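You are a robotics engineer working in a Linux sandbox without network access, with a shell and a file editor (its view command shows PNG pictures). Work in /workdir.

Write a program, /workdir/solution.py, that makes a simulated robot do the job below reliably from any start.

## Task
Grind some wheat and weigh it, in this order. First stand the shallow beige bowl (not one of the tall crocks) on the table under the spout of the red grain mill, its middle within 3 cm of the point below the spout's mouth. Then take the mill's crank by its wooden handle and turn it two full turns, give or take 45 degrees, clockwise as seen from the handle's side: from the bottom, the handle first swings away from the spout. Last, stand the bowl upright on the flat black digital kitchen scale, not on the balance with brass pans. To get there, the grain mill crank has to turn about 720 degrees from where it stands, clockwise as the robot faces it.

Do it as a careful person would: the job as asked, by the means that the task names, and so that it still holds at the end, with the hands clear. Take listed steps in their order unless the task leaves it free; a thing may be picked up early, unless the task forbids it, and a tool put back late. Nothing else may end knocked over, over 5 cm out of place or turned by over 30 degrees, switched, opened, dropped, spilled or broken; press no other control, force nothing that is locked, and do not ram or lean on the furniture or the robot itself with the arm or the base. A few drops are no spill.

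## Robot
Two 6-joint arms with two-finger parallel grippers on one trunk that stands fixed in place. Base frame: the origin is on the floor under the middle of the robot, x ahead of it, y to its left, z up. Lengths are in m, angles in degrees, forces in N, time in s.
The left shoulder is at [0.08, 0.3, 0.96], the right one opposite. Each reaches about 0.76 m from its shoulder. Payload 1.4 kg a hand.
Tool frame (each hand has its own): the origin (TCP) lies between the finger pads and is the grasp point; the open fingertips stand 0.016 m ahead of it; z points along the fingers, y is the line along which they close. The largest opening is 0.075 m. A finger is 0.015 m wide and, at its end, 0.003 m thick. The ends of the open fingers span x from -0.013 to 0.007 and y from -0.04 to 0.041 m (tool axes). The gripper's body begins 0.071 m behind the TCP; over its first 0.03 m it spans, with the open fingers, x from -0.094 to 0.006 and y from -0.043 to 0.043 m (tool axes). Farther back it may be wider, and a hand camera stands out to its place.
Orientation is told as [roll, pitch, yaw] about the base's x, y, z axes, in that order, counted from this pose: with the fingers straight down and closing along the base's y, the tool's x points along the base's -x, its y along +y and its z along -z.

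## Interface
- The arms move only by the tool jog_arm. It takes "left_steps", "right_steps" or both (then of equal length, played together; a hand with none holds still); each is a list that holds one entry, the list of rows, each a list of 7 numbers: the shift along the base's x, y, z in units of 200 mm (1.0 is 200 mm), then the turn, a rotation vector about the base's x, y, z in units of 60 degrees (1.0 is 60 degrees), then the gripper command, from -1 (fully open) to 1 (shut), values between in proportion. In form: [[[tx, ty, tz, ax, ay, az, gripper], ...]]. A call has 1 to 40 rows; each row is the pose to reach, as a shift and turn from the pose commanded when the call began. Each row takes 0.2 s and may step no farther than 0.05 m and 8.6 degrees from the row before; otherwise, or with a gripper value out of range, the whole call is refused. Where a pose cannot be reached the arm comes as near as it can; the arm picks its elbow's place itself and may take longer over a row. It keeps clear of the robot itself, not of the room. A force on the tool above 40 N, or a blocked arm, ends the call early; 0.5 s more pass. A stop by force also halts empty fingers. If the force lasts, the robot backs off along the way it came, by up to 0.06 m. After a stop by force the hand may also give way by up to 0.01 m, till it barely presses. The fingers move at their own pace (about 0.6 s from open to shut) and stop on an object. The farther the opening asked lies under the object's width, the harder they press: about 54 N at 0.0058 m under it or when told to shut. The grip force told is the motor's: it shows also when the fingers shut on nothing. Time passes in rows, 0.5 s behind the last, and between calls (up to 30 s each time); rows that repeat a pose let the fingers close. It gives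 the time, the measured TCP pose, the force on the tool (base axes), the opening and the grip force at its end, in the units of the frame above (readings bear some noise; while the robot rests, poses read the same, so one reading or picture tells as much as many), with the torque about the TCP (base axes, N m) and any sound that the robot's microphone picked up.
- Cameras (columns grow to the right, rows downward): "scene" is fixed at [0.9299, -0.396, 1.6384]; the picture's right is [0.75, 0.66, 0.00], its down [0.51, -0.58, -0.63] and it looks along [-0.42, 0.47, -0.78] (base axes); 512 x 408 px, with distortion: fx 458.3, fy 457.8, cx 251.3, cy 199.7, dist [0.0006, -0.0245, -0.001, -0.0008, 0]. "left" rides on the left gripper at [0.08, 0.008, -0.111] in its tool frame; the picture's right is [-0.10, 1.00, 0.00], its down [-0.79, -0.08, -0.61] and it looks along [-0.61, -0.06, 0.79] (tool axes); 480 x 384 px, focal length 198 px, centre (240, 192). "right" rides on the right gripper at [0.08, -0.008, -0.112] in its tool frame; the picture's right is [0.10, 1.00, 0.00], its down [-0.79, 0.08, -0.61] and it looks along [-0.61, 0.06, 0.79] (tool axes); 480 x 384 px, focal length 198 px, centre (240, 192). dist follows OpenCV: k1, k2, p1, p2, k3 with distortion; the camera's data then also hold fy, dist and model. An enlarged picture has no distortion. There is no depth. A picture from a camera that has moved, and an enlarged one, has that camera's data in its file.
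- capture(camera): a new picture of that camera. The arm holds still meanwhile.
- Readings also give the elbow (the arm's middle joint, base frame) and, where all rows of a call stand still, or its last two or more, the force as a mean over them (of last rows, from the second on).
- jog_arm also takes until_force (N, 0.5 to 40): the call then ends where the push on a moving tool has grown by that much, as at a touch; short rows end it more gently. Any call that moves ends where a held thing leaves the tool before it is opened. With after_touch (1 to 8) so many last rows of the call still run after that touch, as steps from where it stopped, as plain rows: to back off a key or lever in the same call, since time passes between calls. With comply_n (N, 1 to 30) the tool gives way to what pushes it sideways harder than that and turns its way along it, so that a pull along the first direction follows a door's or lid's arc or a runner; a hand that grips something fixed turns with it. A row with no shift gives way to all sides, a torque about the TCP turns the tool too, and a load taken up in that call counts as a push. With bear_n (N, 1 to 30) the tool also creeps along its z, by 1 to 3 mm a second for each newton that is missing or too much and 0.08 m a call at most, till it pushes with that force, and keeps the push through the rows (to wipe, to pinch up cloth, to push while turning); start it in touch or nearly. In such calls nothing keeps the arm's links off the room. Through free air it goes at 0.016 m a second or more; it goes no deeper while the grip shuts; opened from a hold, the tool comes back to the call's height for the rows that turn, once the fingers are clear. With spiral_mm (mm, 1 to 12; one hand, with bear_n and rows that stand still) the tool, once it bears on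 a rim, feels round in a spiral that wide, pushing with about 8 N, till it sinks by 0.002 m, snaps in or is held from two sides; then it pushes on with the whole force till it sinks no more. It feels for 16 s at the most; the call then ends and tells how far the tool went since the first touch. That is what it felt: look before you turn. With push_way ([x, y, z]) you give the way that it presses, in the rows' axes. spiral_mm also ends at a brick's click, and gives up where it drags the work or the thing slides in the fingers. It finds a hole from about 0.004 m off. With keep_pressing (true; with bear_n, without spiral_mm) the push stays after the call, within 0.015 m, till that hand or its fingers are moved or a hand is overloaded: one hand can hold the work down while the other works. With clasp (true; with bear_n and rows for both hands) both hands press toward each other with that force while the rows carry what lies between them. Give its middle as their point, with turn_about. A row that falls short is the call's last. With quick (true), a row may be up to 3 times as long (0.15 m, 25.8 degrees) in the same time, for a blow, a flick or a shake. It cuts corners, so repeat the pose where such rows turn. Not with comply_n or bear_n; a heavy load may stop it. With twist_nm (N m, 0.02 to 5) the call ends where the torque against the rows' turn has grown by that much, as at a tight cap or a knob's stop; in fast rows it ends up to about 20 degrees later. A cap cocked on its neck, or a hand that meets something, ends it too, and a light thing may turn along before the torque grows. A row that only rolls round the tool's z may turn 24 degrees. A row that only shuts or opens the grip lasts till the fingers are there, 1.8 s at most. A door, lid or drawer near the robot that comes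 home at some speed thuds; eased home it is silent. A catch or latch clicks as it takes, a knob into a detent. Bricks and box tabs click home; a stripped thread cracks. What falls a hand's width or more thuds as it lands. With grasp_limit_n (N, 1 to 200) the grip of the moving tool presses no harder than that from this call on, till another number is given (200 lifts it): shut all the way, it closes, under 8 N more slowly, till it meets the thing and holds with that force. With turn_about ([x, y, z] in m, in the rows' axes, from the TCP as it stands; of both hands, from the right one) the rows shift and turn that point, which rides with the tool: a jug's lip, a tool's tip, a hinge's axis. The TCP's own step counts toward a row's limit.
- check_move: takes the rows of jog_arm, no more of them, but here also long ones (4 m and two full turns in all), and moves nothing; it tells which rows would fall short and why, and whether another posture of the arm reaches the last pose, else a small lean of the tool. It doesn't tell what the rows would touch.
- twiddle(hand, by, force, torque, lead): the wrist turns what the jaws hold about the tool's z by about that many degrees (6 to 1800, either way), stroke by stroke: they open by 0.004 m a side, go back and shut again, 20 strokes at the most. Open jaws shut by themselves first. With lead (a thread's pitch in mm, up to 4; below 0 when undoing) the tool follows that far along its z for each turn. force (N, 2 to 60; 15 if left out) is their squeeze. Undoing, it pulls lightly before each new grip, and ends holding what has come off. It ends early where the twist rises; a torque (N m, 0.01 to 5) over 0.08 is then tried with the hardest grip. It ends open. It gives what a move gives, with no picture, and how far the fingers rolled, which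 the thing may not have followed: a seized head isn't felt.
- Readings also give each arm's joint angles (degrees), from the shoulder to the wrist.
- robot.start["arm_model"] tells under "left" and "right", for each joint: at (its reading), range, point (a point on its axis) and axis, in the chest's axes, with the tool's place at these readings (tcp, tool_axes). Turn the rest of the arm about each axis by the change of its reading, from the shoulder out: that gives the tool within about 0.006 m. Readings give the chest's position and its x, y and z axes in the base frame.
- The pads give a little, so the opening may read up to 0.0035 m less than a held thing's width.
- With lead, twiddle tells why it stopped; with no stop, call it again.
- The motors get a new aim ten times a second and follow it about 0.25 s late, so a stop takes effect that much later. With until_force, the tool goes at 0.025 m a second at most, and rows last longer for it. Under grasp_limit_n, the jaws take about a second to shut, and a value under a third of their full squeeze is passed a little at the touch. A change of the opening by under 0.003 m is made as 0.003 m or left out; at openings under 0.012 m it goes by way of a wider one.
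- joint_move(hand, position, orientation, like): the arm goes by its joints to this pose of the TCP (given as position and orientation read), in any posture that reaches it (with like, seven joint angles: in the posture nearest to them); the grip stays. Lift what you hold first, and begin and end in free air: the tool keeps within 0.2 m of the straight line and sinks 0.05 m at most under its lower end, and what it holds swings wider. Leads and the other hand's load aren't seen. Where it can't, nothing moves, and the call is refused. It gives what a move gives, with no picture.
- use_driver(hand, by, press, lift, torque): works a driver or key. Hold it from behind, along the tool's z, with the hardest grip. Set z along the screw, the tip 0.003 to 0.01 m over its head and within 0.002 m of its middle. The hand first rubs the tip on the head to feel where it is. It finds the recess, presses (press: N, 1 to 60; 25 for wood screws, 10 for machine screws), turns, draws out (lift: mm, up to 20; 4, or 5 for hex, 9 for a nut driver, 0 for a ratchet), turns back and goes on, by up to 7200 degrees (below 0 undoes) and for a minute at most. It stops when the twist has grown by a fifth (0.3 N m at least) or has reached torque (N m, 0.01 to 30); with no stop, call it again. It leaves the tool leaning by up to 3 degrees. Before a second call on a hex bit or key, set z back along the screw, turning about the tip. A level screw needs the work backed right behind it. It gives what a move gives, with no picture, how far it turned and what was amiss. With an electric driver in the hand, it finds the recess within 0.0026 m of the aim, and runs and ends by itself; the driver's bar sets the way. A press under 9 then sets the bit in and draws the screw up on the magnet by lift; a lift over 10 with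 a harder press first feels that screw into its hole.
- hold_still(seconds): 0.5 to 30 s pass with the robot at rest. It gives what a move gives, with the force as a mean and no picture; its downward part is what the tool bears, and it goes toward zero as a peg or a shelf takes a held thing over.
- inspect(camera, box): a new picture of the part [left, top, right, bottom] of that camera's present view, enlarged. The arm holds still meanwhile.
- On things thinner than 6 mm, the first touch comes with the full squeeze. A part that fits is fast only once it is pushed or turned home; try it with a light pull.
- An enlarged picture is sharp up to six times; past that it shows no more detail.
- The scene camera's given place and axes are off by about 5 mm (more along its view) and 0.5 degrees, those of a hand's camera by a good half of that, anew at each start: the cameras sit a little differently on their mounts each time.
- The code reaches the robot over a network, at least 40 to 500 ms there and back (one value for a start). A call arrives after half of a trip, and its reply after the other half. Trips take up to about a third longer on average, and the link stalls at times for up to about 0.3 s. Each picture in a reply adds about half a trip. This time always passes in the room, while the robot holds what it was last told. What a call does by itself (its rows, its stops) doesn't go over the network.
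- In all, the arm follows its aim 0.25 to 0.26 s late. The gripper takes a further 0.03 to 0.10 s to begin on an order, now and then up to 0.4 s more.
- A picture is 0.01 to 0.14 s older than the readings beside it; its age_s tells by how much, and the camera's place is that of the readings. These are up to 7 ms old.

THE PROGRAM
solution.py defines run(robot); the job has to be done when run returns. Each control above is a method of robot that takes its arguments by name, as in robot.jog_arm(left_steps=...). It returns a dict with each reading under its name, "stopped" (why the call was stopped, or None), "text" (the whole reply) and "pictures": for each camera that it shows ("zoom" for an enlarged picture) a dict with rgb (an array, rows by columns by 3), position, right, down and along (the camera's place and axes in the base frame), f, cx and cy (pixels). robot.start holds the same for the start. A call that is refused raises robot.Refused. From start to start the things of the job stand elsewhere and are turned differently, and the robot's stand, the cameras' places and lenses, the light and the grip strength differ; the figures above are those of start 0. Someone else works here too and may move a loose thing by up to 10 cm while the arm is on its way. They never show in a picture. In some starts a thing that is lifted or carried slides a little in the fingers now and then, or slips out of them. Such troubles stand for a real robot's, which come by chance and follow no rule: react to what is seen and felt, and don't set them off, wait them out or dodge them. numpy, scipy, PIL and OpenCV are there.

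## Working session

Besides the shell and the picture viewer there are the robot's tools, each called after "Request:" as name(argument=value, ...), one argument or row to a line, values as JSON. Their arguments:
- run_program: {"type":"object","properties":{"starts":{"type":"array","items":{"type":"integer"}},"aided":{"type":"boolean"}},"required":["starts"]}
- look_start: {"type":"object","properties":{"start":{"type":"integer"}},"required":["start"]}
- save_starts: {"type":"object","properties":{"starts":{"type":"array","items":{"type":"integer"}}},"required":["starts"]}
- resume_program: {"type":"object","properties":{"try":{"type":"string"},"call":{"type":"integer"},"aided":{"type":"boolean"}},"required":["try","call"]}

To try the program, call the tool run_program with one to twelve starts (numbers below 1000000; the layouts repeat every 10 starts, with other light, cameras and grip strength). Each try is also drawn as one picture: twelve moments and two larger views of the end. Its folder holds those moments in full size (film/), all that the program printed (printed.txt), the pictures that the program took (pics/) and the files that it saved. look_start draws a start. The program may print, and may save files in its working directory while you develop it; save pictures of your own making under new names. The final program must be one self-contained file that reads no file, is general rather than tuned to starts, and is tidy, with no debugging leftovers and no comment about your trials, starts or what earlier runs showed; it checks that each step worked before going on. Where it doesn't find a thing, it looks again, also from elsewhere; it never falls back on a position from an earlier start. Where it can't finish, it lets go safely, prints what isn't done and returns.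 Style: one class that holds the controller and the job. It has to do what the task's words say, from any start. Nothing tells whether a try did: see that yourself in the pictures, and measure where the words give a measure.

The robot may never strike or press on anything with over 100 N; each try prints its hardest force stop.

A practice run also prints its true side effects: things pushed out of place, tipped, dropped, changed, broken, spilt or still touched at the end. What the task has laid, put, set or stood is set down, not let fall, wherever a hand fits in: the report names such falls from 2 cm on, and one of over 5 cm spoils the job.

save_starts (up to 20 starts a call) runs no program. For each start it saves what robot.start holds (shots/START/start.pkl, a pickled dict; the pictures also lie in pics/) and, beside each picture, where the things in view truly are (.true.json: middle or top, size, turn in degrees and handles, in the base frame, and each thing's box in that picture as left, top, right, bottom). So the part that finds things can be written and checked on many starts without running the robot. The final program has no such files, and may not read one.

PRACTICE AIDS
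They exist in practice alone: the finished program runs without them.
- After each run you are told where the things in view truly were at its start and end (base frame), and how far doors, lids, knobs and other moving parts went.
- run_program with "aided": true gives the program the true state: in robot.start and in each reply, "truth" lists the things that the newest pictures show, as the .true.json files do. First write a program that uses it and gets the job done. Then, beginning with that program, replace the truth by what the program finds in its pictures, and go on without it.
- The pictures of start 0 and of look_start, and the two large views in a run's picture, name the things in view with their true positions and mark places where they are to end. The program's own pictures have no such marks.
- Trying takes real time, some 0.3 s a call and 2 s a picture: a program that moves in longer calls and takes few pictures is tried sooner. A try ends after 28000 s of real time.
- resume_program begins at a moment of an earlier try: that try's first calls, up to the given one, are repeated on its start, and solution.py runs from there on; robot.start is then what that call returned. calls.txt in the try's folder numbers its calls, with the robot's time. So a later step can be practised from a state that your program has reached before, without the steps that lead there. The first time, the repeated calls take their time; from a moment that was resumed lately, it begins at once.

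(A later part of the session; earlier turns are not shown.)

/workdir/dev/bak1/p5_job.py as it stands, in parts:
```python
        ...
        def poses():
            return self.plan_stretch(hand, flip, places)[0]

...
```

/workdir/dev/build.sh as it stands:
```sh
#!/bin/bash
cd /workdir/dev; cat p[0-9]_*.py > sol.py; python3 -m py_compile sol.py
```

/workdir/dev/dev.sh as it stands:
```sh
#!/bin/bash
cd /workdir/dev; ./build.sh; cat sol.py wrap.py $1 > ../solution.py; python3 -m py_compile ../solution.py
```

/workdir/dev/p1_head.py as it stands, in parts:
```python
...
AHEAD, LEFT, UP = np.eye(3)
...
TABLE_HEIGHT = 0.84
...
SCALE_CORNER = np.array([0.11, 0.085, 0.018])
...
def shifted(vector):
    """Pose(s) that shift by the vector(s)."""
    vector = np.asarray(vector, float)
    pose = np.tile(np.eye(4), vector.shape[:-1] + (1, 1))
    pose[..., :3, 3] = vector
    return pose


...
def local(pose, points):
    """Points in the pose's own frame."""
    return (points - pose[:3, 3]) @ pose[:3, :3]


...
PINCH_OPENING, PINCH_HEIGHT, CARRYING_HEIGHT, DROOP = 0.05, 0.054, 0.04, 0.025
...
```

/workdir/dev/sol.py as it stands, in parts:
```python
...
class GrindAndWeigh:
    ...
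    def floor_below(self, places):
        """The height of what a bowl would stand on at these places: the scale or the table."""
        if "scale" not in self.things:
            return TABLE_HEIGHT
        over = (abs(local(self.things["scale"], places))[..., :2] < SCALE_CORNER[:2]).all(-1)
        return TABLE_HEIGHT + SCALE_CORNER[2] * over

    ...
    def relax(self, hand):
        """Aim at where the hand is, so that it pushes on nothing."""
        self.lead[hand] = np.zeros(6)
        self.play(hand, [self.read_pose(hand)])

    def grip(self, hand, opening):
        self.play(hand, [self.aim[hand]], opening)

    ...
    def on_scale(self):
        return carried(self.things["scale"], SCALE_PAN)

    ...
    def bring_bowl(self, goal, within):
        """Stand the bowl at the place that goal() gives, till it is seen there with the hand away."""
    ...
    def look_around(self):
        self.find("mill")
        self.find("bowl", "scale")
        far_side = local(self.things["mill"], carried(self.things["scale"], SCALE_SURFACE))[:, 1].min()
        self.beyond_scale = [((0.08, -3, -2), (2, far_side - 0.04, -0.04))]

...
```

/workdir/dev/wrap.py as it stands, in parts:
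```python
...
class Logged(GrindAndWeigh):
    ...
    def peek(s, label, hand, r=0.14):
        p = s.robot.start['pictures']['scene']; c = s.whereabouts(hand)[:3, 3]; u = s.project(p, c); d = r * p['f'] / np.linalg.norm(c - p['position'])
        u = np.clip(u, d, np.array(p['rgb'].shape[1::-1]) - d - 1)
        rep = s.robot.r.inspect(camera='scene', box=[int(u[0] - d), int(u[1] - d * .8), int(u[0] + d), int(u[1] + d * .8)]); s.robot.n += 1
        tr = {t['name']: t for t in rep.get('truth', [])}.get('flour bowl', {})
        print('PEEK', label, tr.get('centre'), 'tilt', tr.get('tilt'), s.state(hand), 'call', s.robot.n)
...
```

Request:
run_program(
  starts=[49,52,54],
  aided=true,
)

```text
start 49: the program ran to its end; ended at 88 s after 39 calls; force stops 0; side effects: none; picture: runs/015_start49/film.png
truly, at the start (base frame, m): flour bowl middle [0.823, -0.273, 0.871], turned -8.0 degrees; grain mill catching spot top [0.739, -0.124, 0.84], turned -135.0 degrees; grain mill crank middle [0.696, 0.096, 0.952], turned to -0.0 degrees (shut 0.0, open 360.0); kitchen scale pan top [0.489, -0.305, 0.858], turned 45.0 degrees; kitchen scale middle [0.502, -0.318, 0.849], turned 45.0 degrees; kitchen scale tare button middle [0.602, -0.34, 0.859], slid to -0.0 (shut 0.0, open 0.002); utensil drawer middle [0.631, -0.339, 0.712], slid to 0.0 (shut 0.0, open 0.319); left balance tray middle [0.435, -0.583, 0.958], turned to 0.0 degrees (shut -12.0, open 12.0); kitchen balance middle [0.346, -0.672, 0.92], turned -135.0 degrees
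truly, at the end (base frame, m): flour bowl middle [0.726, -0.133, 0.871], turned 15.0 degrees; grain mill catching spot top [0.739, -0.124, 0.84], turned -135.0 degrees; grain mill crank middle [0.696, 0.096, 0.952], turned to -0.0 degrees (shut 0.0, open 360.0); kitchen scale pan top [0.489, -0.305, 0.858], turned 45.0 degrees; right balance tray middle [0.258, -0.76, 0.958], turned to 0.0 degrees (shut -12.0, open 12.0); half kilo weight middle [0.064, -0.757, 0.87], turned -135.0 degrees; balance beam middle [0.346, -0.672, 0.921], turned to -0.0 degrees (shut -9.0, open 9.0); two hundred gram weight middle [0.018, -0.803, 0.862], turned -135.0 degrees; left balance tray middle [0.435, -0.583, 0.958], turned to 0.0 degrees (shut -12.0, open 12.0); kitchen balance middle [0.346, -0.672, 0.92], turned -135.0 degrees; two hundred gram weight middle [-0.021, -0.841, 0.862], turned -135.0 degrees; hundred gram weight middle [-0.057, -0.877, 0.858], turned -135.0 degrees
truly, parts that move: grain mill crank turns from 0 (shut) to 360 (open) degrees: -0 at the start, -0 to -0 on the way, -0 at the end; kitchen scale tare button slides from 0 (shut) to 2 (open) mm: -0 at the start, -0 to -0 on the way, -0 at the end; utensil drawer slides from 0 (shut) to 319 (open) mm: 0 at the start, 0 to 0 on the way, 0 at the end; left balance tray turns from -12 (shut) to 12 (open) degrees: 0 at the start, 0 to 0 on the way, 0 at the end; dial turns from 0 (shut) to 355 (open) degrees: 0 at the start, 0 to 0 on the way, 0 at the end; right balance tray turns from -12 (shut) to 12 (open) degrees: 0 at the start, 0 to 0 on the way, 0 at the end; balance beam turns from -9 (shut) to 9 (open) degrees: -0 at the start, -0 to -0 on the way, -0 at the end
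> carry:1  NO:1
bowl placed

start 52: the program ran to its end; ended at 97 s after 53 calls; force stops 0; side effects: none; picture: runs/015_start52/film.png
truly, at the start (base frame, m): flour bowl middle [0.762, -0.084, 0.871], turned -42.0 degrees; grain mill catching spot top [0.51, -0.015, 0.84], turned -90.0 degrees; grain mill crank middle [0.324, 0.11, 0.952], turned to -0.0 degrees (shut 0.0, open 360.0); kitchen scale pan top [0.593, -0.32, 0.858], turned 90.0 degrees; kitchen scale middle [0.611, -0.32, 0.849], turned 90.0 degrees; utensil drawer middle [0.586, -0.243, 0.712], slid to 0.0 (shut 0.0, open 0.319); kitchen scale tare button middle [0.697, -0.265, 0.859], slid to -0.0 (shut 0.0, open 0.002); left balance tray middle [0.62, -0.555, 0.958], turned to 0.0 degrees (shut -12.0, open 12.0); bread roll middle [0.636, 0.65, 0.923]; kitchen balance middle [0.62, -0.68, 0.92], turned -90.0 degrees; balance beam middle [0.62, -0.68, 0.921], turned to -0.0 degrees (shut -9.0, open 9.0); napkin drawer middle [0.743, 0.563, 0.77], slid to -0.0 (shut 0.0, open 0.319)
truly, at the end (base frame, m): flour bowl middle [0.515, -0.017, 0.871], turned -29.0 degrees; grain mill catching spot top [0.51, -0.015, 0.84], turned -90.0 degrees; grain mill crank middle [0.324, 0.11, 0.952], turned to -0.0 degrees (shut 0.0, open 360.0); kitchen scale pan top [0.593, -0.32, 0.858], turned 90.0 degrees
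truly, parts that move: grain mill crank turns from 0 (shut) to 360 (open) degrees: -0 at the start, -0 to -0 on the way, -0 at the end; utensil drawer slides from 0 (shut) to 319 (open) mm: 0 at the start, 0 to 0 on the way, 0 at the end; kitchen scale tare button slides from 0 (shut) to 2 (open) mm: -0 at the start, -0 to -0 on the way, -0 at the end; left balance tray turns from -12 (shut) to 12 (open) degrees: 0 at the start, 0 to 0 on the way, 0 at the end; balance beam turns from -9 (shut) to 9 (open) degrees: -0 at the start, -0 to -0 on the way, -0 at the end; napkin drawer slides from 0 (shut) to 319 (open) mm: -0 at the start, -0 to -0 on the way, -0 at the end
> carry:1
bowl placed

start 54: the program ran to its end; ended at 208 s after 90 calls; force stops 0; side effects: none; picture: runs/015_start54/film.png
truly, at the start (base frame, m): flour bowl middle [0.904, -0.306, 0.871], turned -161.0 degrees; grain mill catching spot top [0.704, -0.159, 0.84], turned -135.0 degrees; grain mill crank middle [0.66, 0.061, 0.952], turned to -0.0 degrees (shut 0.0, open 360.0); kitchen scale pan top [0.543, -0.337, 0.858], turned 45.0 degrees; kitchen scale middle [0.556, -0.349, 0.849], turned 45.0 degrees; kitchen scale tare button middle [0.655, -0.371, 0.859], slid to -0.0 (shut 0.0, open 0.002)
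truly, at the end (base frame, m): flour bowl middle [0.709, -0.164, 0.871], turned -168.0 degrees; grain mill catching spot top [0.704, -0.159, 0.84], turned -135.0 degrees; grain mill crank middle [0.66, 0.061, 0.952], turned to -0.0 degrees (shut 0.0, open 360.0); kitchen scale pan top [0.543, -0.337, 0.858], turned 45.0 degrees; right balance tray middle [0.223, -0.796, 0.958], turned to 0.0 degrees (shut -12.0, open 12.0); balance beam middle [0.311, -0.707, 0.921], turned to -0.0 degrees (shut -9.0, open 9.0); half kilo weight middle [0.028, -0.792, 0.87], turned -135.0 degrees; left balance tray middle [0.399, -0.619, 0.958], turned to 0.0 degrees (shut -12.0, open 12.0); kitchen balance middle [0.311, -0.707, 0.92], turned -135.0 degrees; two hundred gram weight middle [-0.018, -0.838, 0.862], turned -135.0 degrees; two hundred gram weight middle [-0.057, -0.877, 0.862], turned -135.0 degrees
truly, parts that move: grain mill crank turns from 0 (shut) to 360 (open) degrees: -0 at the start, -0 to -0 on the way, -0 at the end; kitchen scale tare button slides from 0 (shut) to 2 (open) mm: -0 at the start, -0 to -0 on the way, -0 at the end; utensil drawer slides from 0 (shut) to 319 (open) mm: 0 at the start, 0 to 0 on the way, 0 at the end; left balance tray turns from -12 (shut) to 12 (open) degrees: 0 at the start, 0 to 0 on the way, 0 at the end; balance beam turns from -9 (shut) to 9 (open) degrees: -0 at the start, -0 to -0 on the way, -0 at the end; right balance tray turns from -12 (shut) to 12 (open) degrees: 0 at the start, 0 to 0 on the way, 0 at the end; dial turns from 0 (shut) to 355 (open) degrees: 0 at the start, 0 to 0 on the way, 0 at the end; tool drawer slides from 0 (shut) to 319 (open) mm: 0 at the start, 0 to 0 on the way, 0 at the end
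> carry:3 !!:1  NO:2 hover right False:1
bowl placed
```

```bash
cd /workdir; for s in 49 54; do echo == $s; grep -v "park\|\[pic\|locate bowl near\|locate scale" runs/015_start$s/log.txt | sed 's/ F\[[^]]*\]//; s/  */ /g' | cut -c1-150; done
```

```text
== 49
locate mill any [0.716 0.068 1.04 ] tilt 0 match 0.92
locate bowl any [ 0.819 -0.273 0.84 ] tilt 0 match 0.96
> bring_bowl 0.013
 plan_carry left ease -0.80 tip [21. 21. 21. 21.] style 13 places 190..205 (call 3, t 0.0)
 plan_carry right ease 0.51 tip [21. 21. 14. 7.] style 12 places 225..240 (call 3, t 0.0)
 > carry_bowl right
 grip right None P[ 0.398 -0.301 0.885] off[0 0 0 0 0 0] w0.05 f0.1 (call 7, t 20.9)
 go right True P[ 0.71 -0.319 0.95 ] off[ 1 -1 8 0 -1 0] w0.05 f0.0 (call 9, t 29.4)
 measure bowl 0.92 [ 4.5 0.6 3.2 -0.8 -2.1 0.2 0. ]
 correct True shift [-4.8 -0.9 -8. ] turn [1.6 1.5 0.1] crank 0.0 (call 11, t 29.4)
 settle True miss [-3.4 -2.2 -0.3 1.3 1.3 -0.2] (call 11, t 29.4)
 move right True P[ 0.747 -0.319 0.926] off[ 0 -1 8 0 0 0] w0.05 f0.1 M[2 0 5 0 0 0] (call 12, t 32.8)
 move right True P[ 0.744 -0.318 0.917] off[ 1 0 9 0 -1 0] w0.05 f0.2 M[-1 1 -4 0 0 0] (call 13, t 33.9)
 settle True miss [-1.4 0.6 -3.6 0. 0.3 -0.1] (call 13, t 33.9)
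 measure bowl 0.76 [-0.5 1.2 2.1 0.9 0.2 0.1 0. ]
 correct True shift [-4.5 -2.2 -8.4] turn [ 1.6 0.9 -0.5] crank 0.0 (call 14, t 33.9)
 move right True P[ 0.77 -0.319 0.894] off[ 0 1 7 -1 -1 0] w0.05 f0.1 M[-2 -1 -2 0 0 0] (call 15, t 36.4)
 settle True miss [-1.7 -0.6 -2.1 -0.3 0.1 -0. ] (call 15, t 36.4)
PEEK before [0.823, -0.273, 0.871] tilt 0 P[ 0.77 -0.319 0.894] off[ 0 1 7 -1 -1 0] w0.05 f0.1 call 16
 grip right None P[ 0.766 -0.319 0.888] off[-4 1 1 -1 1 0] w0.0047 f57.8 (call 17, t 38.7)
PEEK shut [0.814, -0.267, 0.881] tilt 16 P[ 0.766 -0.319 0.888] off[-4 1 1 -1 1 0] w0.0047 f57.8 call 18
 pinch right True P[ 0.766 -0.319 0.888] off[-4 1 1 -1 1 0] w0.0047 f57.8 (call 18, t 38.7)
 move right True P[ 0.758 -0.317 0.911] off[-13 1 -38 -1 6 1] w0.0047 f57.9 M[-14 1 -5 -1 6 1] (call 19, t 41.6)
 move right True P[ 0.769 -0.32 0.914] off[-13 1 -31 -1 6 1] w0.0047 f57.3 M[-3 -2 -3 -1 2 0] (call 20, t 42.7)
 move right True P[ 0.772 -0.317 0.916] off[-13 0 -37 -2 7 1] w0.0047 f58.1 M[0 1 0 0 1 0] (call 21, t 43.9)
 settle True miss [-0.2 1.5 -0.4 -0.4 0.5 0.2] (call 21, t 43.9)
PEEK held [0.82, -0.268, 0.908] tilt 17 P[ 0.772 -0.317 0.916] off[-13 0 -37 -2 7 1] w0.0047 f58.1 call 22
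 move right True P[ 0.734 -0.256 0.91 ] off[-14 -3 -49 -2 8 1] w0.0047 f57.8 M[ -1 -2 -14 -1 1 0] (call 23, t 48.0)
 move right True P[ 0.735 -0.254 0.914] off[-14 -4 -56 -3 8 0] w0.0047 f58.1 M[ -1 0 -10 -1 1 0] (call 24, t 49.1)
 move right True P[ 0.736 -0.253 0.924] off[-14 -2 -58 -3 8 0] w0.0047 f58.3 M[1 0 0 0 0 0] (call 25, t 50.2)
 settle True miss [ 0.6 0.2 0.2 -0. -0. -0.1] (call 25, t 50.2)
PEEK held [0.779, -0.202, 0.907] tilt 11 P[ 0.736 -0.253 0.924] off[-14 -2 -58 -3 8 0] w0.0047 f58.3 call 26
 move right True P[ 0.704 -0.187 0.948] off[-11 -5 -44 -3 7 1] w0.0047 f57.8 M[ 2 -2 10 0 -1 0] (call 27, t 54.9)
 move right True P[ 0.699 -0.186 0.936] off[-13 -7 -33 -3 6 1] w0.0047 f58.0 M[-3 -1 -1 0 0 0] (call 28, t 56.2)
 settle True miss [-2.6 -1.4 -1.5 -0.5 0.3 0.2] (call 28, t 56.2)
PEEK held [0.729, -0.132, 0.905] tilt 4 P[ 0.699 -0.186 0.936] off[-13 -7 -33 -3 6 1] w0.0047 f58.0 call 29
 hover right True P[ 0.699 -0.186 0.936] off[-13 -7 -33 -3 6 1] w0.0047 f58.0 (call 29, t 56.2)
 relax right None P[ 0.696 -0.186 0.903] off[0 0 0 0 0 0] w0.0047 f57.7 (call 31, t 61.6)
 set_down right None P[ 0.696 -0.186 0.903] off[0 0 0 0 0 0] w0.0047 f57.7 (call 31, t 61.6)
 grip right None P[ 0.696 -0.186 0.903] off[-1 -1 -1 0 0 0] w0.0499 f0.1 (call 33, t 63.8)
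 move right True P[ 0.651 -0.181 0.964] off[ 2 -2 -7 0 0 0] w0.0499 f0.0 M[ 0 -2 -5 0 0 0] (call 34, t 66.5)
bowl placed
== 54
locate mill any [0.679 0.037 1.04 ] tilt 0 match 0.85
locate bowl any [ 0.893 -0.303 0.84 ] tilt 0 match 0.98
> bring_bowl 0.013
 plan_carry left ease -0.95 tip [56. 56. 56. 42.] style 3 places 130..105 (call 3, t 0.0)
 plan_carry right ease 0.17 tip [56. 42. 28. 14.] style 10 places 195..230 (call 3, t 0.0)
 stopover [ 0.658 -0.168 0.84 ] (call 3, t 0.0)
 plan_carry left ease -0.97 tip [56. 56. 56. 42.] style 4 places 120..95 (call 3, t 0.0)
 plan_carry right ease 0.21 tip [56. 42. 28. 14.] style 8 places 180..200 (call 3, t 0.0)
 > carry_bowl right
 grip right None P[ 0.281 -0.18 1.006] off[0 0 0 0 0 0] w0.05 f0.0 (call 8, t 29.5)
 go right True P[ 0.744 -0.317 0.916] off[-2 3 3 0 0 0] w0.05 f0.0 (call 11, t 41.5)
 locate bowl any [ 0.812 -0.302 0.84 ] tilt 0 match 0.98
 plan_carry left ease -0.87 tip [21. 21. 21. 21.] style 13 places 190..200 (call 17, t 63.2)
 plan_carry right ease 0.51 tip [21. 14. 0. 0.] style 12 places 230..225 (call 17, t 63.2)
 > carry_bowl right
 go right True P[ 0.702 -0.358 0.946] off[-4 -2 4 0 0 0] w0.05 f0.0 (call 21, t 83.2)
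 measure bowl 0.89 [14.1 -6.2 7.8 4.5 -3.8 -0.1 0. ]
 correct True shift [-14.1 6.2 -8. ] turn [ 3.3 0.1 -4.9] crank 0.0 (call 23, t 83.2)
 move right True P[ 0.733 -0.365 0.954] off[-3 2 2 0 1 0] w0.05 f0.0 M[13 -3 4 4 -3 0] (call 24, t 85.0)
 move right True P[ 0.723 -0.363 0.941] off[ 1 -1 -12 1 1 0] w0.05 f0.0 M[ 3 -1 -9 1 0 0] (call 25, t 85.9)
 move right True P[ 0.72 -0.362 0.952] off[ 1 -1 -8 0 0 0] w0.05 f0.1 M[0 0 2 0 0 0] (call 26, t 86.9)
 settle True miss [ 0.3 -0.2 1.9 0. -0.4 0.2] (call 26, t 86.9)
 move right True P[ 0.752 -0.362 0.93 ] off[-2 -2 7 0 -1 0] w0.05 f0.0 M[ 0 -1 10 0 -1 0] (call 27, t 88.8)
 move right True P[ 0.753 -0.36 0.924] off[-1 -1 8 0 -1 0] w0.05 f0.1 M[1 1 4 0 0 0] (call 28, t 89.7)
 settle True miss [ 0.6 0.6 3.6 -0.1 -0.4 0. ] (call 28, t 89.7)
 measure bowl 0.77 [ 1.8 0.9 1.9 0.2 -0.2 0.2 0. ]
 correct True shift [-16.1 5. -9.9] turn [ 3.6 0. -5. ] crank 0.0 (call 29, t 89.7)
 move right True P[ 0.781 -0.36 0.9 ] off[ 0 -3 7 0 -1 0] w0.05 f0.0 M[ 1 -1 2 0 0 0] (call 30, t 91.5)
 settle True miss [ 0.7 -1.3 2.1 -0.1 -0.2 -0.1] (call 30, t 91.5)
PEEK before [0.822, -0.304, 0.871] tilt 0 P[ 0.781 -0.36 0.9 ] off[ 0 -3 7 0 -1 0] w0.05 f0.0 call 31
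 grip right None P[ 0.778 -0.36 0.891] off[-3 -3 -2 0 1 0] w0.0065 f55.4 (call 32, t 93.0)
PEEK shut [0.822, -0.303, 0.882] tilt 18 P[ 0.778 -0.36 0.891] off[-3 -3 -2 0 1 0] w0.0065 f55.4 call 33
 pinch right True P[ 0.778 -0.36 0.891] off[-3 -3 -2 0 1 0] w0.0065 f55.4 (call 33, t 93.0)
 move right True P[ 0.771 -0.359 0.919] off[-11 -2 -32 -1 5 0] w0.0065 f55.0 M[-10 0 1 0 5 0] (call 34, t 95.0)
 move right True P[ 0.774 -0.36 0.899] off[-15 -2 -48 -1 8 0] w0.0065 f54.9 M[ -6 -1 -19 0 3 0] (call 35, t 95.9)
 move right True P[ 0.782 -0.358 0.919] off[-12 -3 -44 -1 7 0] w0.0065 f55.3 M[2 0 1 0 0 0] (call 36, t 97.1)
 settle True miss [ 1.7 0.4 0.9 -0.3 0.2 0.2] (call 36, t 97.1)
PEEK held [0.825, -0.302, 0.907] tilt 18 P[ 0.782 -0.358 0.919] off[-12 -3 -44 -1 7 0] w0.0065 f55.3 call 37
 !! call 38 stopped in row 12 (right hand): the held thing left the tool; the commanded pose is now the measured one []
 move right False P[ 0.756 -0.316 0.962] off[0 0 0 0 0 0] w0.0 f42.9 M[ 30 -25 22 6 -10 0] (call 38, t 100.5)
 hover right False P[ 0.756 -0.316 0.962] off[0 0 0 0 0 0] w0.0 f42.9 (call 38, t 100.5)
 grip right None P[ 0.756 -0.315 0.962] off[0 0 0 0 0 0] w0.05 f0.0 (call 39, t 101.8)
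 move right True P[ 0.703 -0.306 1.014] off[ 3 -1 -9 0 1 0] w0.05 f0.1 M[ 2 0 -5 0 1 0] (call 40, t 104.2)
 locate bowl any [ 0.78 -0.265 0.84 ] tilt 0 match 0.97
 plan_carry left ease -0.72 tip [7. 7. 7. 7.] style 13 places 195..200 (call 45, t 122.9)
 plan_carry right ease 0.64 tip [7. 7. 0. 0.] style 12 places 230..225 (call 45, t 122.9)
 > carry_bowl right
 go right True P[ 0.697 -0.313 0.962] off[-2 -1 1 0 0 0] w0.05 f0.1 (call 49, t 142.6)
 measure bowl 0.85 [-1.2 -1.4 -2.5 -0.2 -0. 0.3 0. ]
 correct True shift [-15.2 5.9 -7.7] turn [ 3.7 0. -4.7] crank 0.0 (call 51, t 142.6)
 settle True miss [-1.2 0.3 3.2 0.1 0.4 -0.2] (call 51, t 142.6)
 move right True P[ 0.749 -0.322 0.899] off[ 1 2 6 0 -1 0] w0.05 f0.1 M[ 2 0 3 0 -1 0] (call 52, t 145.8)
 settle True miss [ 1.9 0.4 2.7 -0.2 -0.7 0. ] (call 52, t 145.8)
PEEK before [0.79, -0.267, 0.871] tilt 0 P[ 0.749 -0.322 0.899] off[ 1 2 6 0 -1 0] w0.05 f0.1 call 53
 grip right None P[ 0.748 -0.322 0.897] off[-1 1 3 0 0 0] w0.0076 f55.2 (call 54, t 147.4)
PEEK shut [0.787, -0.264, 0.874] tilt 4 P[ 0.748 -0.322 0.897] off[-1 1 3 0 0 0] w0.0076 f55.2 call 55
 pinch right True P[ 0.748 -0.322 0.897] off[-1 1 3 0 0 0] w0.0076 f55.2 (call 55, t 147.4)
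 move right True P[ 0.735 -0.322 0.929] off[-12 0 -35 -1 6 0] w0.0076 f54.6 M[-12 0 -1 -1 5 0] (call 56, t 149.7)
 move right True P[ 0.743 -0.323 0.915] off[-14 0 -46 -1 8 0] w0.0076 f54.7 M[ -5 0 -15 0 3 0] (call 57, t 150.8)
 move right True P[ 0.747 -0.323 0.919] off[-14 0 -54 -1 8 1] w0.0076 f54.9 M[ 0 0 -12 0 1 0] (call 58, t 151.6)
 move right True P[ 0.748 -0.322 0.926] off[-13 1 -58 -2 8 1] w0.0076 f54.7 M[ 0 0 -4 0 0 0] (call 59, t 152.5)
 settle True miss [ 0.4 0.3 -3.8 -0.2 0.4 0.1] (call 59, t 152.5)
PEEK held [0.787, -0.264, 0.899] tilt 4 P[ 0.748 -0.322 0.926] off[-13 1 -58 -2 8 1] w0.0076 f54.7 call 60
 move right True P[ 0.71 -0.273 0.942] off[-12 -3 -46 -2 8 1] w0.0076 f55.3 M[ 1 -1 5 0 0 0] (call 61, t 156.0)
 move right True P[ 0.71 -0.272 0.939] off[-12 -2 -34 -2 6 1] w0.0076 f55.3 M[1 0 2 0 0 0] (call 62, t 156.9)
 settle True miss [ 1. 0.1 2.1 0. -0.3 0.1] (call 62, t 156.9)
PEEK held [0.747, -0.219, 0.907] tilt 3 P[ 0.71 -0.272 0.939] off[-12 -2 -34 -2 6 1] w0.0076 f55.3 call 63
 move right True P[ 0.663 -0.214 0.944] off[-12 -4 -32 -2 6 1] w0.0076 f54.7 M[ 1 -2 7 -1 0 0] (call 64, t 160.6)
 move right True P[ 0.662 -0.212 0.944] off[-12 -4 -27 -2 6 1] w0.0076 f54.9 M[ 0 0 7 0 -1 0] (call 65, t 161.4)
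 move right True P[ 0.662 -0.213 0.941] off[-12 -3 -24 -2 5 1] w0.0076 f55.2 M[ 0 -1 4 0 0 0] (call 66, t 162.2)
 move right True P[ 0.662 -0.213 0.937] off[-12 -4 -25 -2 5 1] w0.0076 f55.2 M[ 0 -1 0 0 0 0] (call 67, t 163.2)
 settle True miss [-0.4 -0.9 -0.4 0.1 0. -0. ] (call 67, t 163.2)
PEEK held [0.702, -0.163, 0.905] tilt 3 P[ 0.662 -0.213 0.937] off[-12 -4 -25 -2 5 1] w0.0076 f55.2 call 68
 hover right True P[ 0.662 -0.213 0.937] off[-12 -4 -25 -2 5 1] w0.0076 f55.2 (call 68, t 163.2)
 relax right None P[ 0.658 -0.213 0.903] off[0 1 0 0 0 0] w0.0076 f54.6 (call 70, t 167.5)
 set_down right None P[ 0.658 -0.213 0.903] off[0 1 0 0 0 0] w0.0076 f54.6 (call 70, t 167.5)
 plan_carry right ease 0.95 tip [0. 0. 0. 0.] style 12 places 225..225 (call 71, t 167.5)
 move right True P[ 0.646 -0.216 0.936] off[-12 -3 -39 -2 6 0] w0.0076 f54.7 M[-12 -3 -7 -2 6 0] (call 72, t 170.2)
 move right True P[ 0.655 -0.213 0.938] off[-11 -3 -40 -2 7 1] w0.0076 f55.2 M[-3 -1 -5 -1 2 0] (call 73, t 171.1)
 move right True P[ 0.657 -0.213 0.94 ] off[-12 -3 -43 -2 7 1] w0.0076 f55.0 M[-1 0 -4 0 1 0] (call 74, t 171.9)
 settle True miss [-0.9 -0.1 -3.5 -0.2 0.5 0.2] (call 74, t 171.9)
PEEK held [0.696, -0.163, 0.906] tilt 4 P[ 0.657 -0.213 0.94 ] off[-12 -3 -43 -2 7 1] w0.0076 f55.0 call 75
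 move right True P[ 0.662 -0.211 0.949] off[-13 -3 -26 -2 5 1] w0.0076 f54.6 M[-1 0 5 0 0 0] (call 76, t 175.0)
 move right True P[ 0.663 -0.21 0.945] off[-14 -2 -26 -2 6 1] w0.0076 f54.6 M[0 1 2 0 0 0] (call 77, t 176.0)
 settle True miss [-0.2 0.8 1.8 -0.1 -0.1 0.3] (call 77, t 176.0)
PEEK held [0.704, -0.161, 0.914] tilt 4 P[ 0.663 -0.21 0.945] off[-14 -2 -26 -2 6 1] w0.0076 f54.6 call 78
 move right True P[ 0.67 -0.208 0.944] off[-13 -2 -26 -2 5 1] w0.0076 f55.4 M[0 1 1 0 0 0] (call 79, t 179.3)
 settle True miss [ 0.1 0.6 0.7 -0.1 0. 0.3] (call 79, t 179.3)
PEEK held [0.71, -0.159, 0.912] tilt 4 P[ 0.67 -0.208 0.944] off[-13 -2 -26 -2 5 1] w0.0076 f55.4 call 80
 hover right True P[ 0.67 -0.208 0.944] off[-13 -2 -26 -2 5 1] w0.0076 f55.4 (call 80, t 179.3)
 relax right None P[ 0.666 -0.21 0.906] off[0 0 0 0 0 0] w0.0068 f54.9 (call 82, t 183.8)
 set_down right None P[ 0.666 -0.21 0.906] off[0 0 0 0 0 0] w0.0068 f54.9 (call 82, t 183.8)
 grip right None P[ 0.666 -0.21 0.906] off[0 0 0 0 0 0] w0.05 f0.2 (call 84, t 185.3)
 move right True P[ 0.627 -0.192 0.966] off[ 4 -1 -8 0 0 0] w0.05 f0.2 M[ 1 -1 -6 0 0 0] (call 85, t 187.7)
bowl placed
```

```bash
cd /workdir/dev; cat > x4.py <<'EOF'
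# rehearsal: let go on purpose over the scale's edge, then mislead the program about the scale's place
state = dict(drops=[0.012, 0.035], fake=True)
_hover = Logged.hover
def hover(s, hand, poses):
    if state['drops'] and len(poses) > 10 and s.floor_below(s.things['bowl'][:3, 3]) < 0.85:
        rel = np.linalg.inv(poses[0]) @ shifted(s.things['bowl'][:3, 3] * [1, 1, 0] + (TABLE_HEIGHT + CARRYING_HEIGHT) * UP)
        centres = (poses @ rel)[:, :3, 3]
        out = (abs(local(s.things['scale'], centres))[:, :2] - SCALE_CORNER[:2]).max(1)
        k = abs(out - state['drops'].pop(0)).argmin()
        _hover(s, hand, poses[:max(k + 1, 4)]); s.peek('drop', hand); print('DROP at', out[k])
        s.grip(hand, PINCH_OPENING); s.relax(hand); s.peek('dropped', hand)
        return False
    return _hover(s, hand, poses)
Logged.hover = hover
_best = Logged.best_carry
def best_carry(s, end):
    if state['fake'] and not state['drops']:
        state['fake'] = False
        s.things['scale'] = s.things['scale'] @ shifted([-0.05, 0.06, 0]); end = s.on_scale(); print('FAKE scale')
    return _best(s, end)
Logged.best_carry = best_carry
def MAIN(job):
    job.look_around()
    state['drops'] = [state['drops'][int(job.robot.start['left_contact_force'][0] * 10) % 2]]
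    job.bring_bowl(job.on_scale, 0.018); print('bowl placed')
EOF
./dev.sh x4.py
```

```text
(no output)
```

Request:
run_program(
  starts=[51,53,55,56],
  aided=true,
)

```text
start 51: the program ran to its end; ended at 221 s after 87 calls; force stops 0; side effects: none; picture: runs/016_start51/film.png
truly, at the start (base frame, m): flour bowl middle [0.669, 0.251, 0.871], turned -67.0 degrees; grain mill catching spot top [0.66, 0.335, 0.84], turned -90.0 degrees; grain mill crank middle [0.474, 0.46, 0.952], turned to -0.0 degrees (shut 0.0, open 360.0); kitchen scale pan top [0.615, 0.03, 0.858], turned 90.0 degrees; kitchen scale middle [0.633, 0.03, 0.849], turned 90.0 degrees; half kilo weight middle [0.63, -0.59, 0.87], turned -90.0 degrees; kitchen balance middle [0.77, -0.33, 0.92], turned -90.0 degrees; balance beam middle [0.77, -0.33, 0.921], turned to -0.0 degrees (shut -9.0, open 9.0); kitchen scale tare button middle [0.719, 0.085, 0.859], slid to -0.0 (shut 0.0, open 0.002); left balance tray middle [0.77, -0.205, 0.958], turned to 0.0 degrees (shut -12.0, open 12.0); utensil drawer middle [0.736, 0.107, 0.712], slid to 0.0 (shut 0.0, open 0.319); tool drawer middle [0.736, -0.53, 0.712], slid to 0.0 (shut 0.0, open 0.319)
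truly, at the end (base frame, m): flour bowl middle [0.613, 0.031, 0.889], turned -63.0 degrees; grain mill catching spot top [0.66, 0.335, 0.84], turned -90.0 degrees; grain mill crank middle [0.474, 0.46, 0.952], turned to -0.0 degrees (shut 0.0, open 360.0); kitchen scale pan top [0.615, 0.03, 0.858], turned 90.0 degrees
truly, parts that move: grain mill crank turns from 0 (shut) to 360 (open) degrees: -0 at the start, -0 to -0 on the way, -0 at the end; balance beam turns from -9 (shut) to 9 (open) degrees: -0 at the start, -0 to -0 on the way, -0 at the end; kitchen scale tare button slides from 0 (shut) to 2 (open) mm: -0 at the start, -0 to -0 on the way, -0 at the end; left balance tray turns from -12 (shut) to 12 (open) degrees: 0 at the start, 0 to 0 on the way, 0 at the end; utensil drawer slides from 0 (shut) to 319 (open) mm: 0 at the start, 0 to 0 on the way, 0 at the end; tool drawer slides from 0 (shut) to 319 (open) mm: 0 at the start, 0 to 0 on the way, 0 at the end
> carry:4  NO:1
bowl placed

start 53: the program ran to its end; ended at 236 s after 97 calls; force stops 0; side effects: none; picture: runs/016_start53/film.png
truly, at the start (base frame, m): flour bowl middle [0.721, -0.156, 0.871], turned -167.0 degrees; grain mill catching spot top [0.704, -0.088, 0.84], turned -135.0 degrees; grain mill crank middle [0.66, 0.132, 0.952], turned to -0.0 degrees (shut 0.0, open 360.0); kitchen scale pan top [0.536, -0.273, 0.858], turned 45.0 degrees; kitchen scale middle [0.549, -0.286, 0.849], turned 45.0 degrees; kitchen scale tare button middle [0.648, -0.308, 0.859], slid to -0.0 (shut 0.0, open 0.002); left balance tray middle [0.4, -0.548, 0.958], turned to 0.0 degrees (shut -12.0, open 12.0); utensil drawer middle [0.596, -0.304, 0.712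], slid to 0.0 (shut 0.0, open 0.319); kitchen balance middle [0.311, -0.636, 0.92], turned -135.0 degrees; balance beam middle [0.311, -0.636, 0.921], turned to -0.0 degrees (shut -9.0, open 9.0)
truly, at the end (base frame, m): flour bowl middle [0.539, -0.263, 0.889], turned 147.0 degrees; grain mill catching spot top [0.704, -0.088, 0.84], turned -135.0 degrees; grain mill crank middle [0.66, 0.132, 0.952], turned to -0.0 degrees (shut 0.0, open 360.0); right balance tray middle [0.223, -0.725, 0.958], turned to 0.0 degrees (shut -12.0, open 12.0); half kilo weight middle [0.028, -0.721, 0.87], turned -135.0 degrees; balance beam middle [0.311, -0.636, 0.921], turned to -0.0 degrees (shut -9.0, open 9.0); left balance tray middle [0.4, -0.548, 0.958], turned to 0.0 degrees (shut -12.0, open 12.0); kitchen balance middle [0.311, -0.636, 0.92], turned -135.0 degrees; two hundred gram weight middle [-0.018, -0.767, 0.862], turned -135.0 degrees; two hundred gram weight middle [-0.057, -0.806, 0.862], turned -135.0 degrees; hundred gram weight middle [-0.092, -0.841, 0.858], turned -135.0 degrees
truly, parts that move: grain mill crank turns from 0 (shut) to 360 (open) degrees: -0 at the start, -0 to -0 on the way, -0 at the end; kitchen scale tare button slides from 0 (shut) to 2 (open) mm: -0 at the start, -0 to -0 on the way, -0 at the end; left balance tray turns from -12 (shut) to 12 (open) degrees: 0 at the start, 0 to 0 on the way, 0 at the end; utensil drawer slides from 0 (shut) to 319 (open) mm: 0 at the start, 0 to 0 on the way, 0 at the end; balance beam turns from -9 (shut) to 9 (open) degrees: -0 at the start, -0 to -0 on the way, -0 at the end; right balance tray turns from -12 (shut) to 12 (open) degrees: 0 at the start, 0 to 0 on the way, 0 at the end
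> carry:3  NO:5
bowl placed

start 55: the program ran to its end; ended at 158 s after 85 calls; force stops 0; side effects: none; picture: runs/016_start55/film.png
truly, at the start (base frame, m): flour bowl middle [0.728, -0.472, 0.871], turned -109.0 degrees; grain mill catching spot top [0.562, -0.301, 0.84], turned -135.0 degrees; grain mill crank middle [0.519, -0.081, 0.952], turned to -0.0 degrees (shut 0.0, open 360.0); kitchen scale pan top [0.406, -0.576, 0.858], turned 45.0 degrees; left balance tray middle [0.258, -0.76, 0.958], turned to 0.0 degrees (shut -12.0, open 12.0); kitchen scale middle [0.419, -0.588, 0.849], turned 45.0 degrees; kitchen balance middle [0.17, -0.849, 0.92], turned -135.0 degrees; utensil drawer middle [0.455, -0.516, 0.712], slid to 0.0 (shut 0.0, open 0.319); kitchen scale tare button middle [0.518, -0.61, 0.859], slid to -0.0 (shut 0.0, open 0.002)
truly, at the end (base frame, m): flour bowl middle [0.395, -0.57, 0.889], turned -173.0 degrees; grain mill catching spot top [0.562, -0.301, 0.84], turned -135.0 degrees; grain mill crank middle [0.519, -0.081, 0.952], turned to -0.0 degrees (shut 0.0, open 360.0); kitchen scale pan top [0.406, -0.576, 0.858], turned 45.0 degrees; left balance tray middle [0.258, -0.76, 0.958], turned to 0.0 degrees (shut -12.0, open 12.0); balance beam middle [0.17, -0.848, 0.921], turned to -0.0 degrees (shut -9.0, open 9.0); soap drawer middle [0.086, 0.751, 0.752], slid to 0.0 (shut 0.0, open 0.19); kitchen balance middle [0.17, -0.849, 0.92], turned -135.0 degrees; kitchen scale middle [0.419, -0.588, 0.849], turned 45.0 degrees; right balance tray middle [0.081, -0.937, 0.958], turned to 0.0 degrees (shut -12.0, open 12.0)
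truly, parts that move: grain mill crank turns from 0 (shut) to 360 (open) degrees: -0 at the start, -0 to -0 on the way, -0 at the end; left balance tray turns from -12 (shut) to 12 (open) degrees: 0 at the start, 0 to 0 on the way, 0 at the end; utensil drawer slides from 0 (shut) to 319 (open) mm: 0 at the start, 0 to 0 on the way, 0 at the end; kitchen scale tare button slides from 0 (shut) to 2 (open) mm: -0 at the start, -0 to -0 on the way, -0 at the end; soap drawer slides from 0 (shut) to 190 (open) mm: 0 at the start, 0 to 0 on the way, 0 at the end; coffee mill crank turns from 0 (shut) to 360 (open) degrees: 0 at the start, 0 to 0 on the way, 0 at the end; balance beam turns from -9 (shut) to 9 (open) degrees: -0 at the start, -0 to -0 on the way, -0 at the end; right balance tray turns from -12 (shut) to 12 (open) degrees: 0 at the start, 0 to 0 on the way, 0 at the end
> carry:2  NO:4
bowl placed

start 56: the program ran to its end; ended at 404 s after 158 calls; force stops 0; side effects: none; picture: runs/016_start56/film.png
truly, at the start (base frame, m): flour bowl middle [0.764, -0.38, 0.871], turned -117.0 degrees; grain mill catching spot top [0.704, -0.159, 0.84], turned -135.0 degrees; grain mill crank middle [0.66, 0.061, 0.952], turned to -0.0 degrees (shut 0.0, open 360.0); kitchen scale pan top [0.522, -0.409, 0.858], turned 45.0 degrees; left balance tray middle [0.399, -0.619, 0.958], turned to 0.0 degrees (shut -12.0, open 12.0); balance beam middle [0.311, -0.707, 0.921], turned to -0.0 degrees (shut -9.0, open 9.0); kitchen balance middle [0.311, -0.707, 0.92], turned -135.0 degrees; right balance tray middle [0.223, -0.796, 0.958], turned to 0.0 degrees (shut -12.0, open 12.0); kitchen scale middle [0.534, -0.422, 0.849], turned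 45.0 degrees; half kilo weight middle [0.028, -0.792, 0.87], turned -135.0 degrees; kitchen scale tare button middle [0.634, -0.443, 0.859], slid to -0.0 (shut 0.0, open 0.002)
truly, at the end (base frame, m): flour bowl middle [0.525, -0.4, 0.889], turned -119.0 degrees; grain mill catching spot top [0.704, -0.159, 0.84], turned -135.0 degrees; grain mill crank middle [0.66, 0.061, 0.952], turned to -0.0 degrees (shut 0.0, open 360.0); right balance tray middle [0.223, -0.796, 0.958], turned to 0.0 degrees (shut -12.0, open 12.0); balance beam middle [0.311, -0.707, 0.921], turned to -0.0 degrees (shut -9.0, open 9.0); left balance tray middle [0.399, -0.619, 0.958], turned to 0.0 degrees (shut -12.0, open 12.0); half kilo weight middle [0.028, -0.792, 0.87], turned -135.0 degrees; kitchen balance middle [0.311, -0.707, 0.92], turned -135.0 degrees; two hundred gram weight middle [-0.018, -0.838, 0.862], turned -135.0 degrees; two hundred gram weight middle [-0.057, -0.877, 0.862], turned -135.0 degrees
truly, parts that move: grain mill crank turns from 0 (shut) to 360 (open) degrees: -0 at the start, -0 to -0 on the way, -0 at the end; left balance tray turns from -12 (shut) to 12 (open) degrees: 0 at the start, 0 to 0 on the way, 0 at the end; balance beam turns from -9 (shut) to 9 (open) degrees: -0 at the start, -0 to -0 on the way, -0 at the end; right balance tray turns from -12 (shut) to 12 (open) degrees: 0 at the start, 0 to 0 on the way, 0 at the end; kitchen scale tare button slides from 0 (shut) to 2 (open) mm: -0 at the start, -0 to -0 on the way, -0 at the end; utensil drawer slides from 0 (shut) to 319 (open) mm: 0 at the start, 0 to 0 on the way, 0 at the end
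> carry:5  NO:17
bowl placed
```

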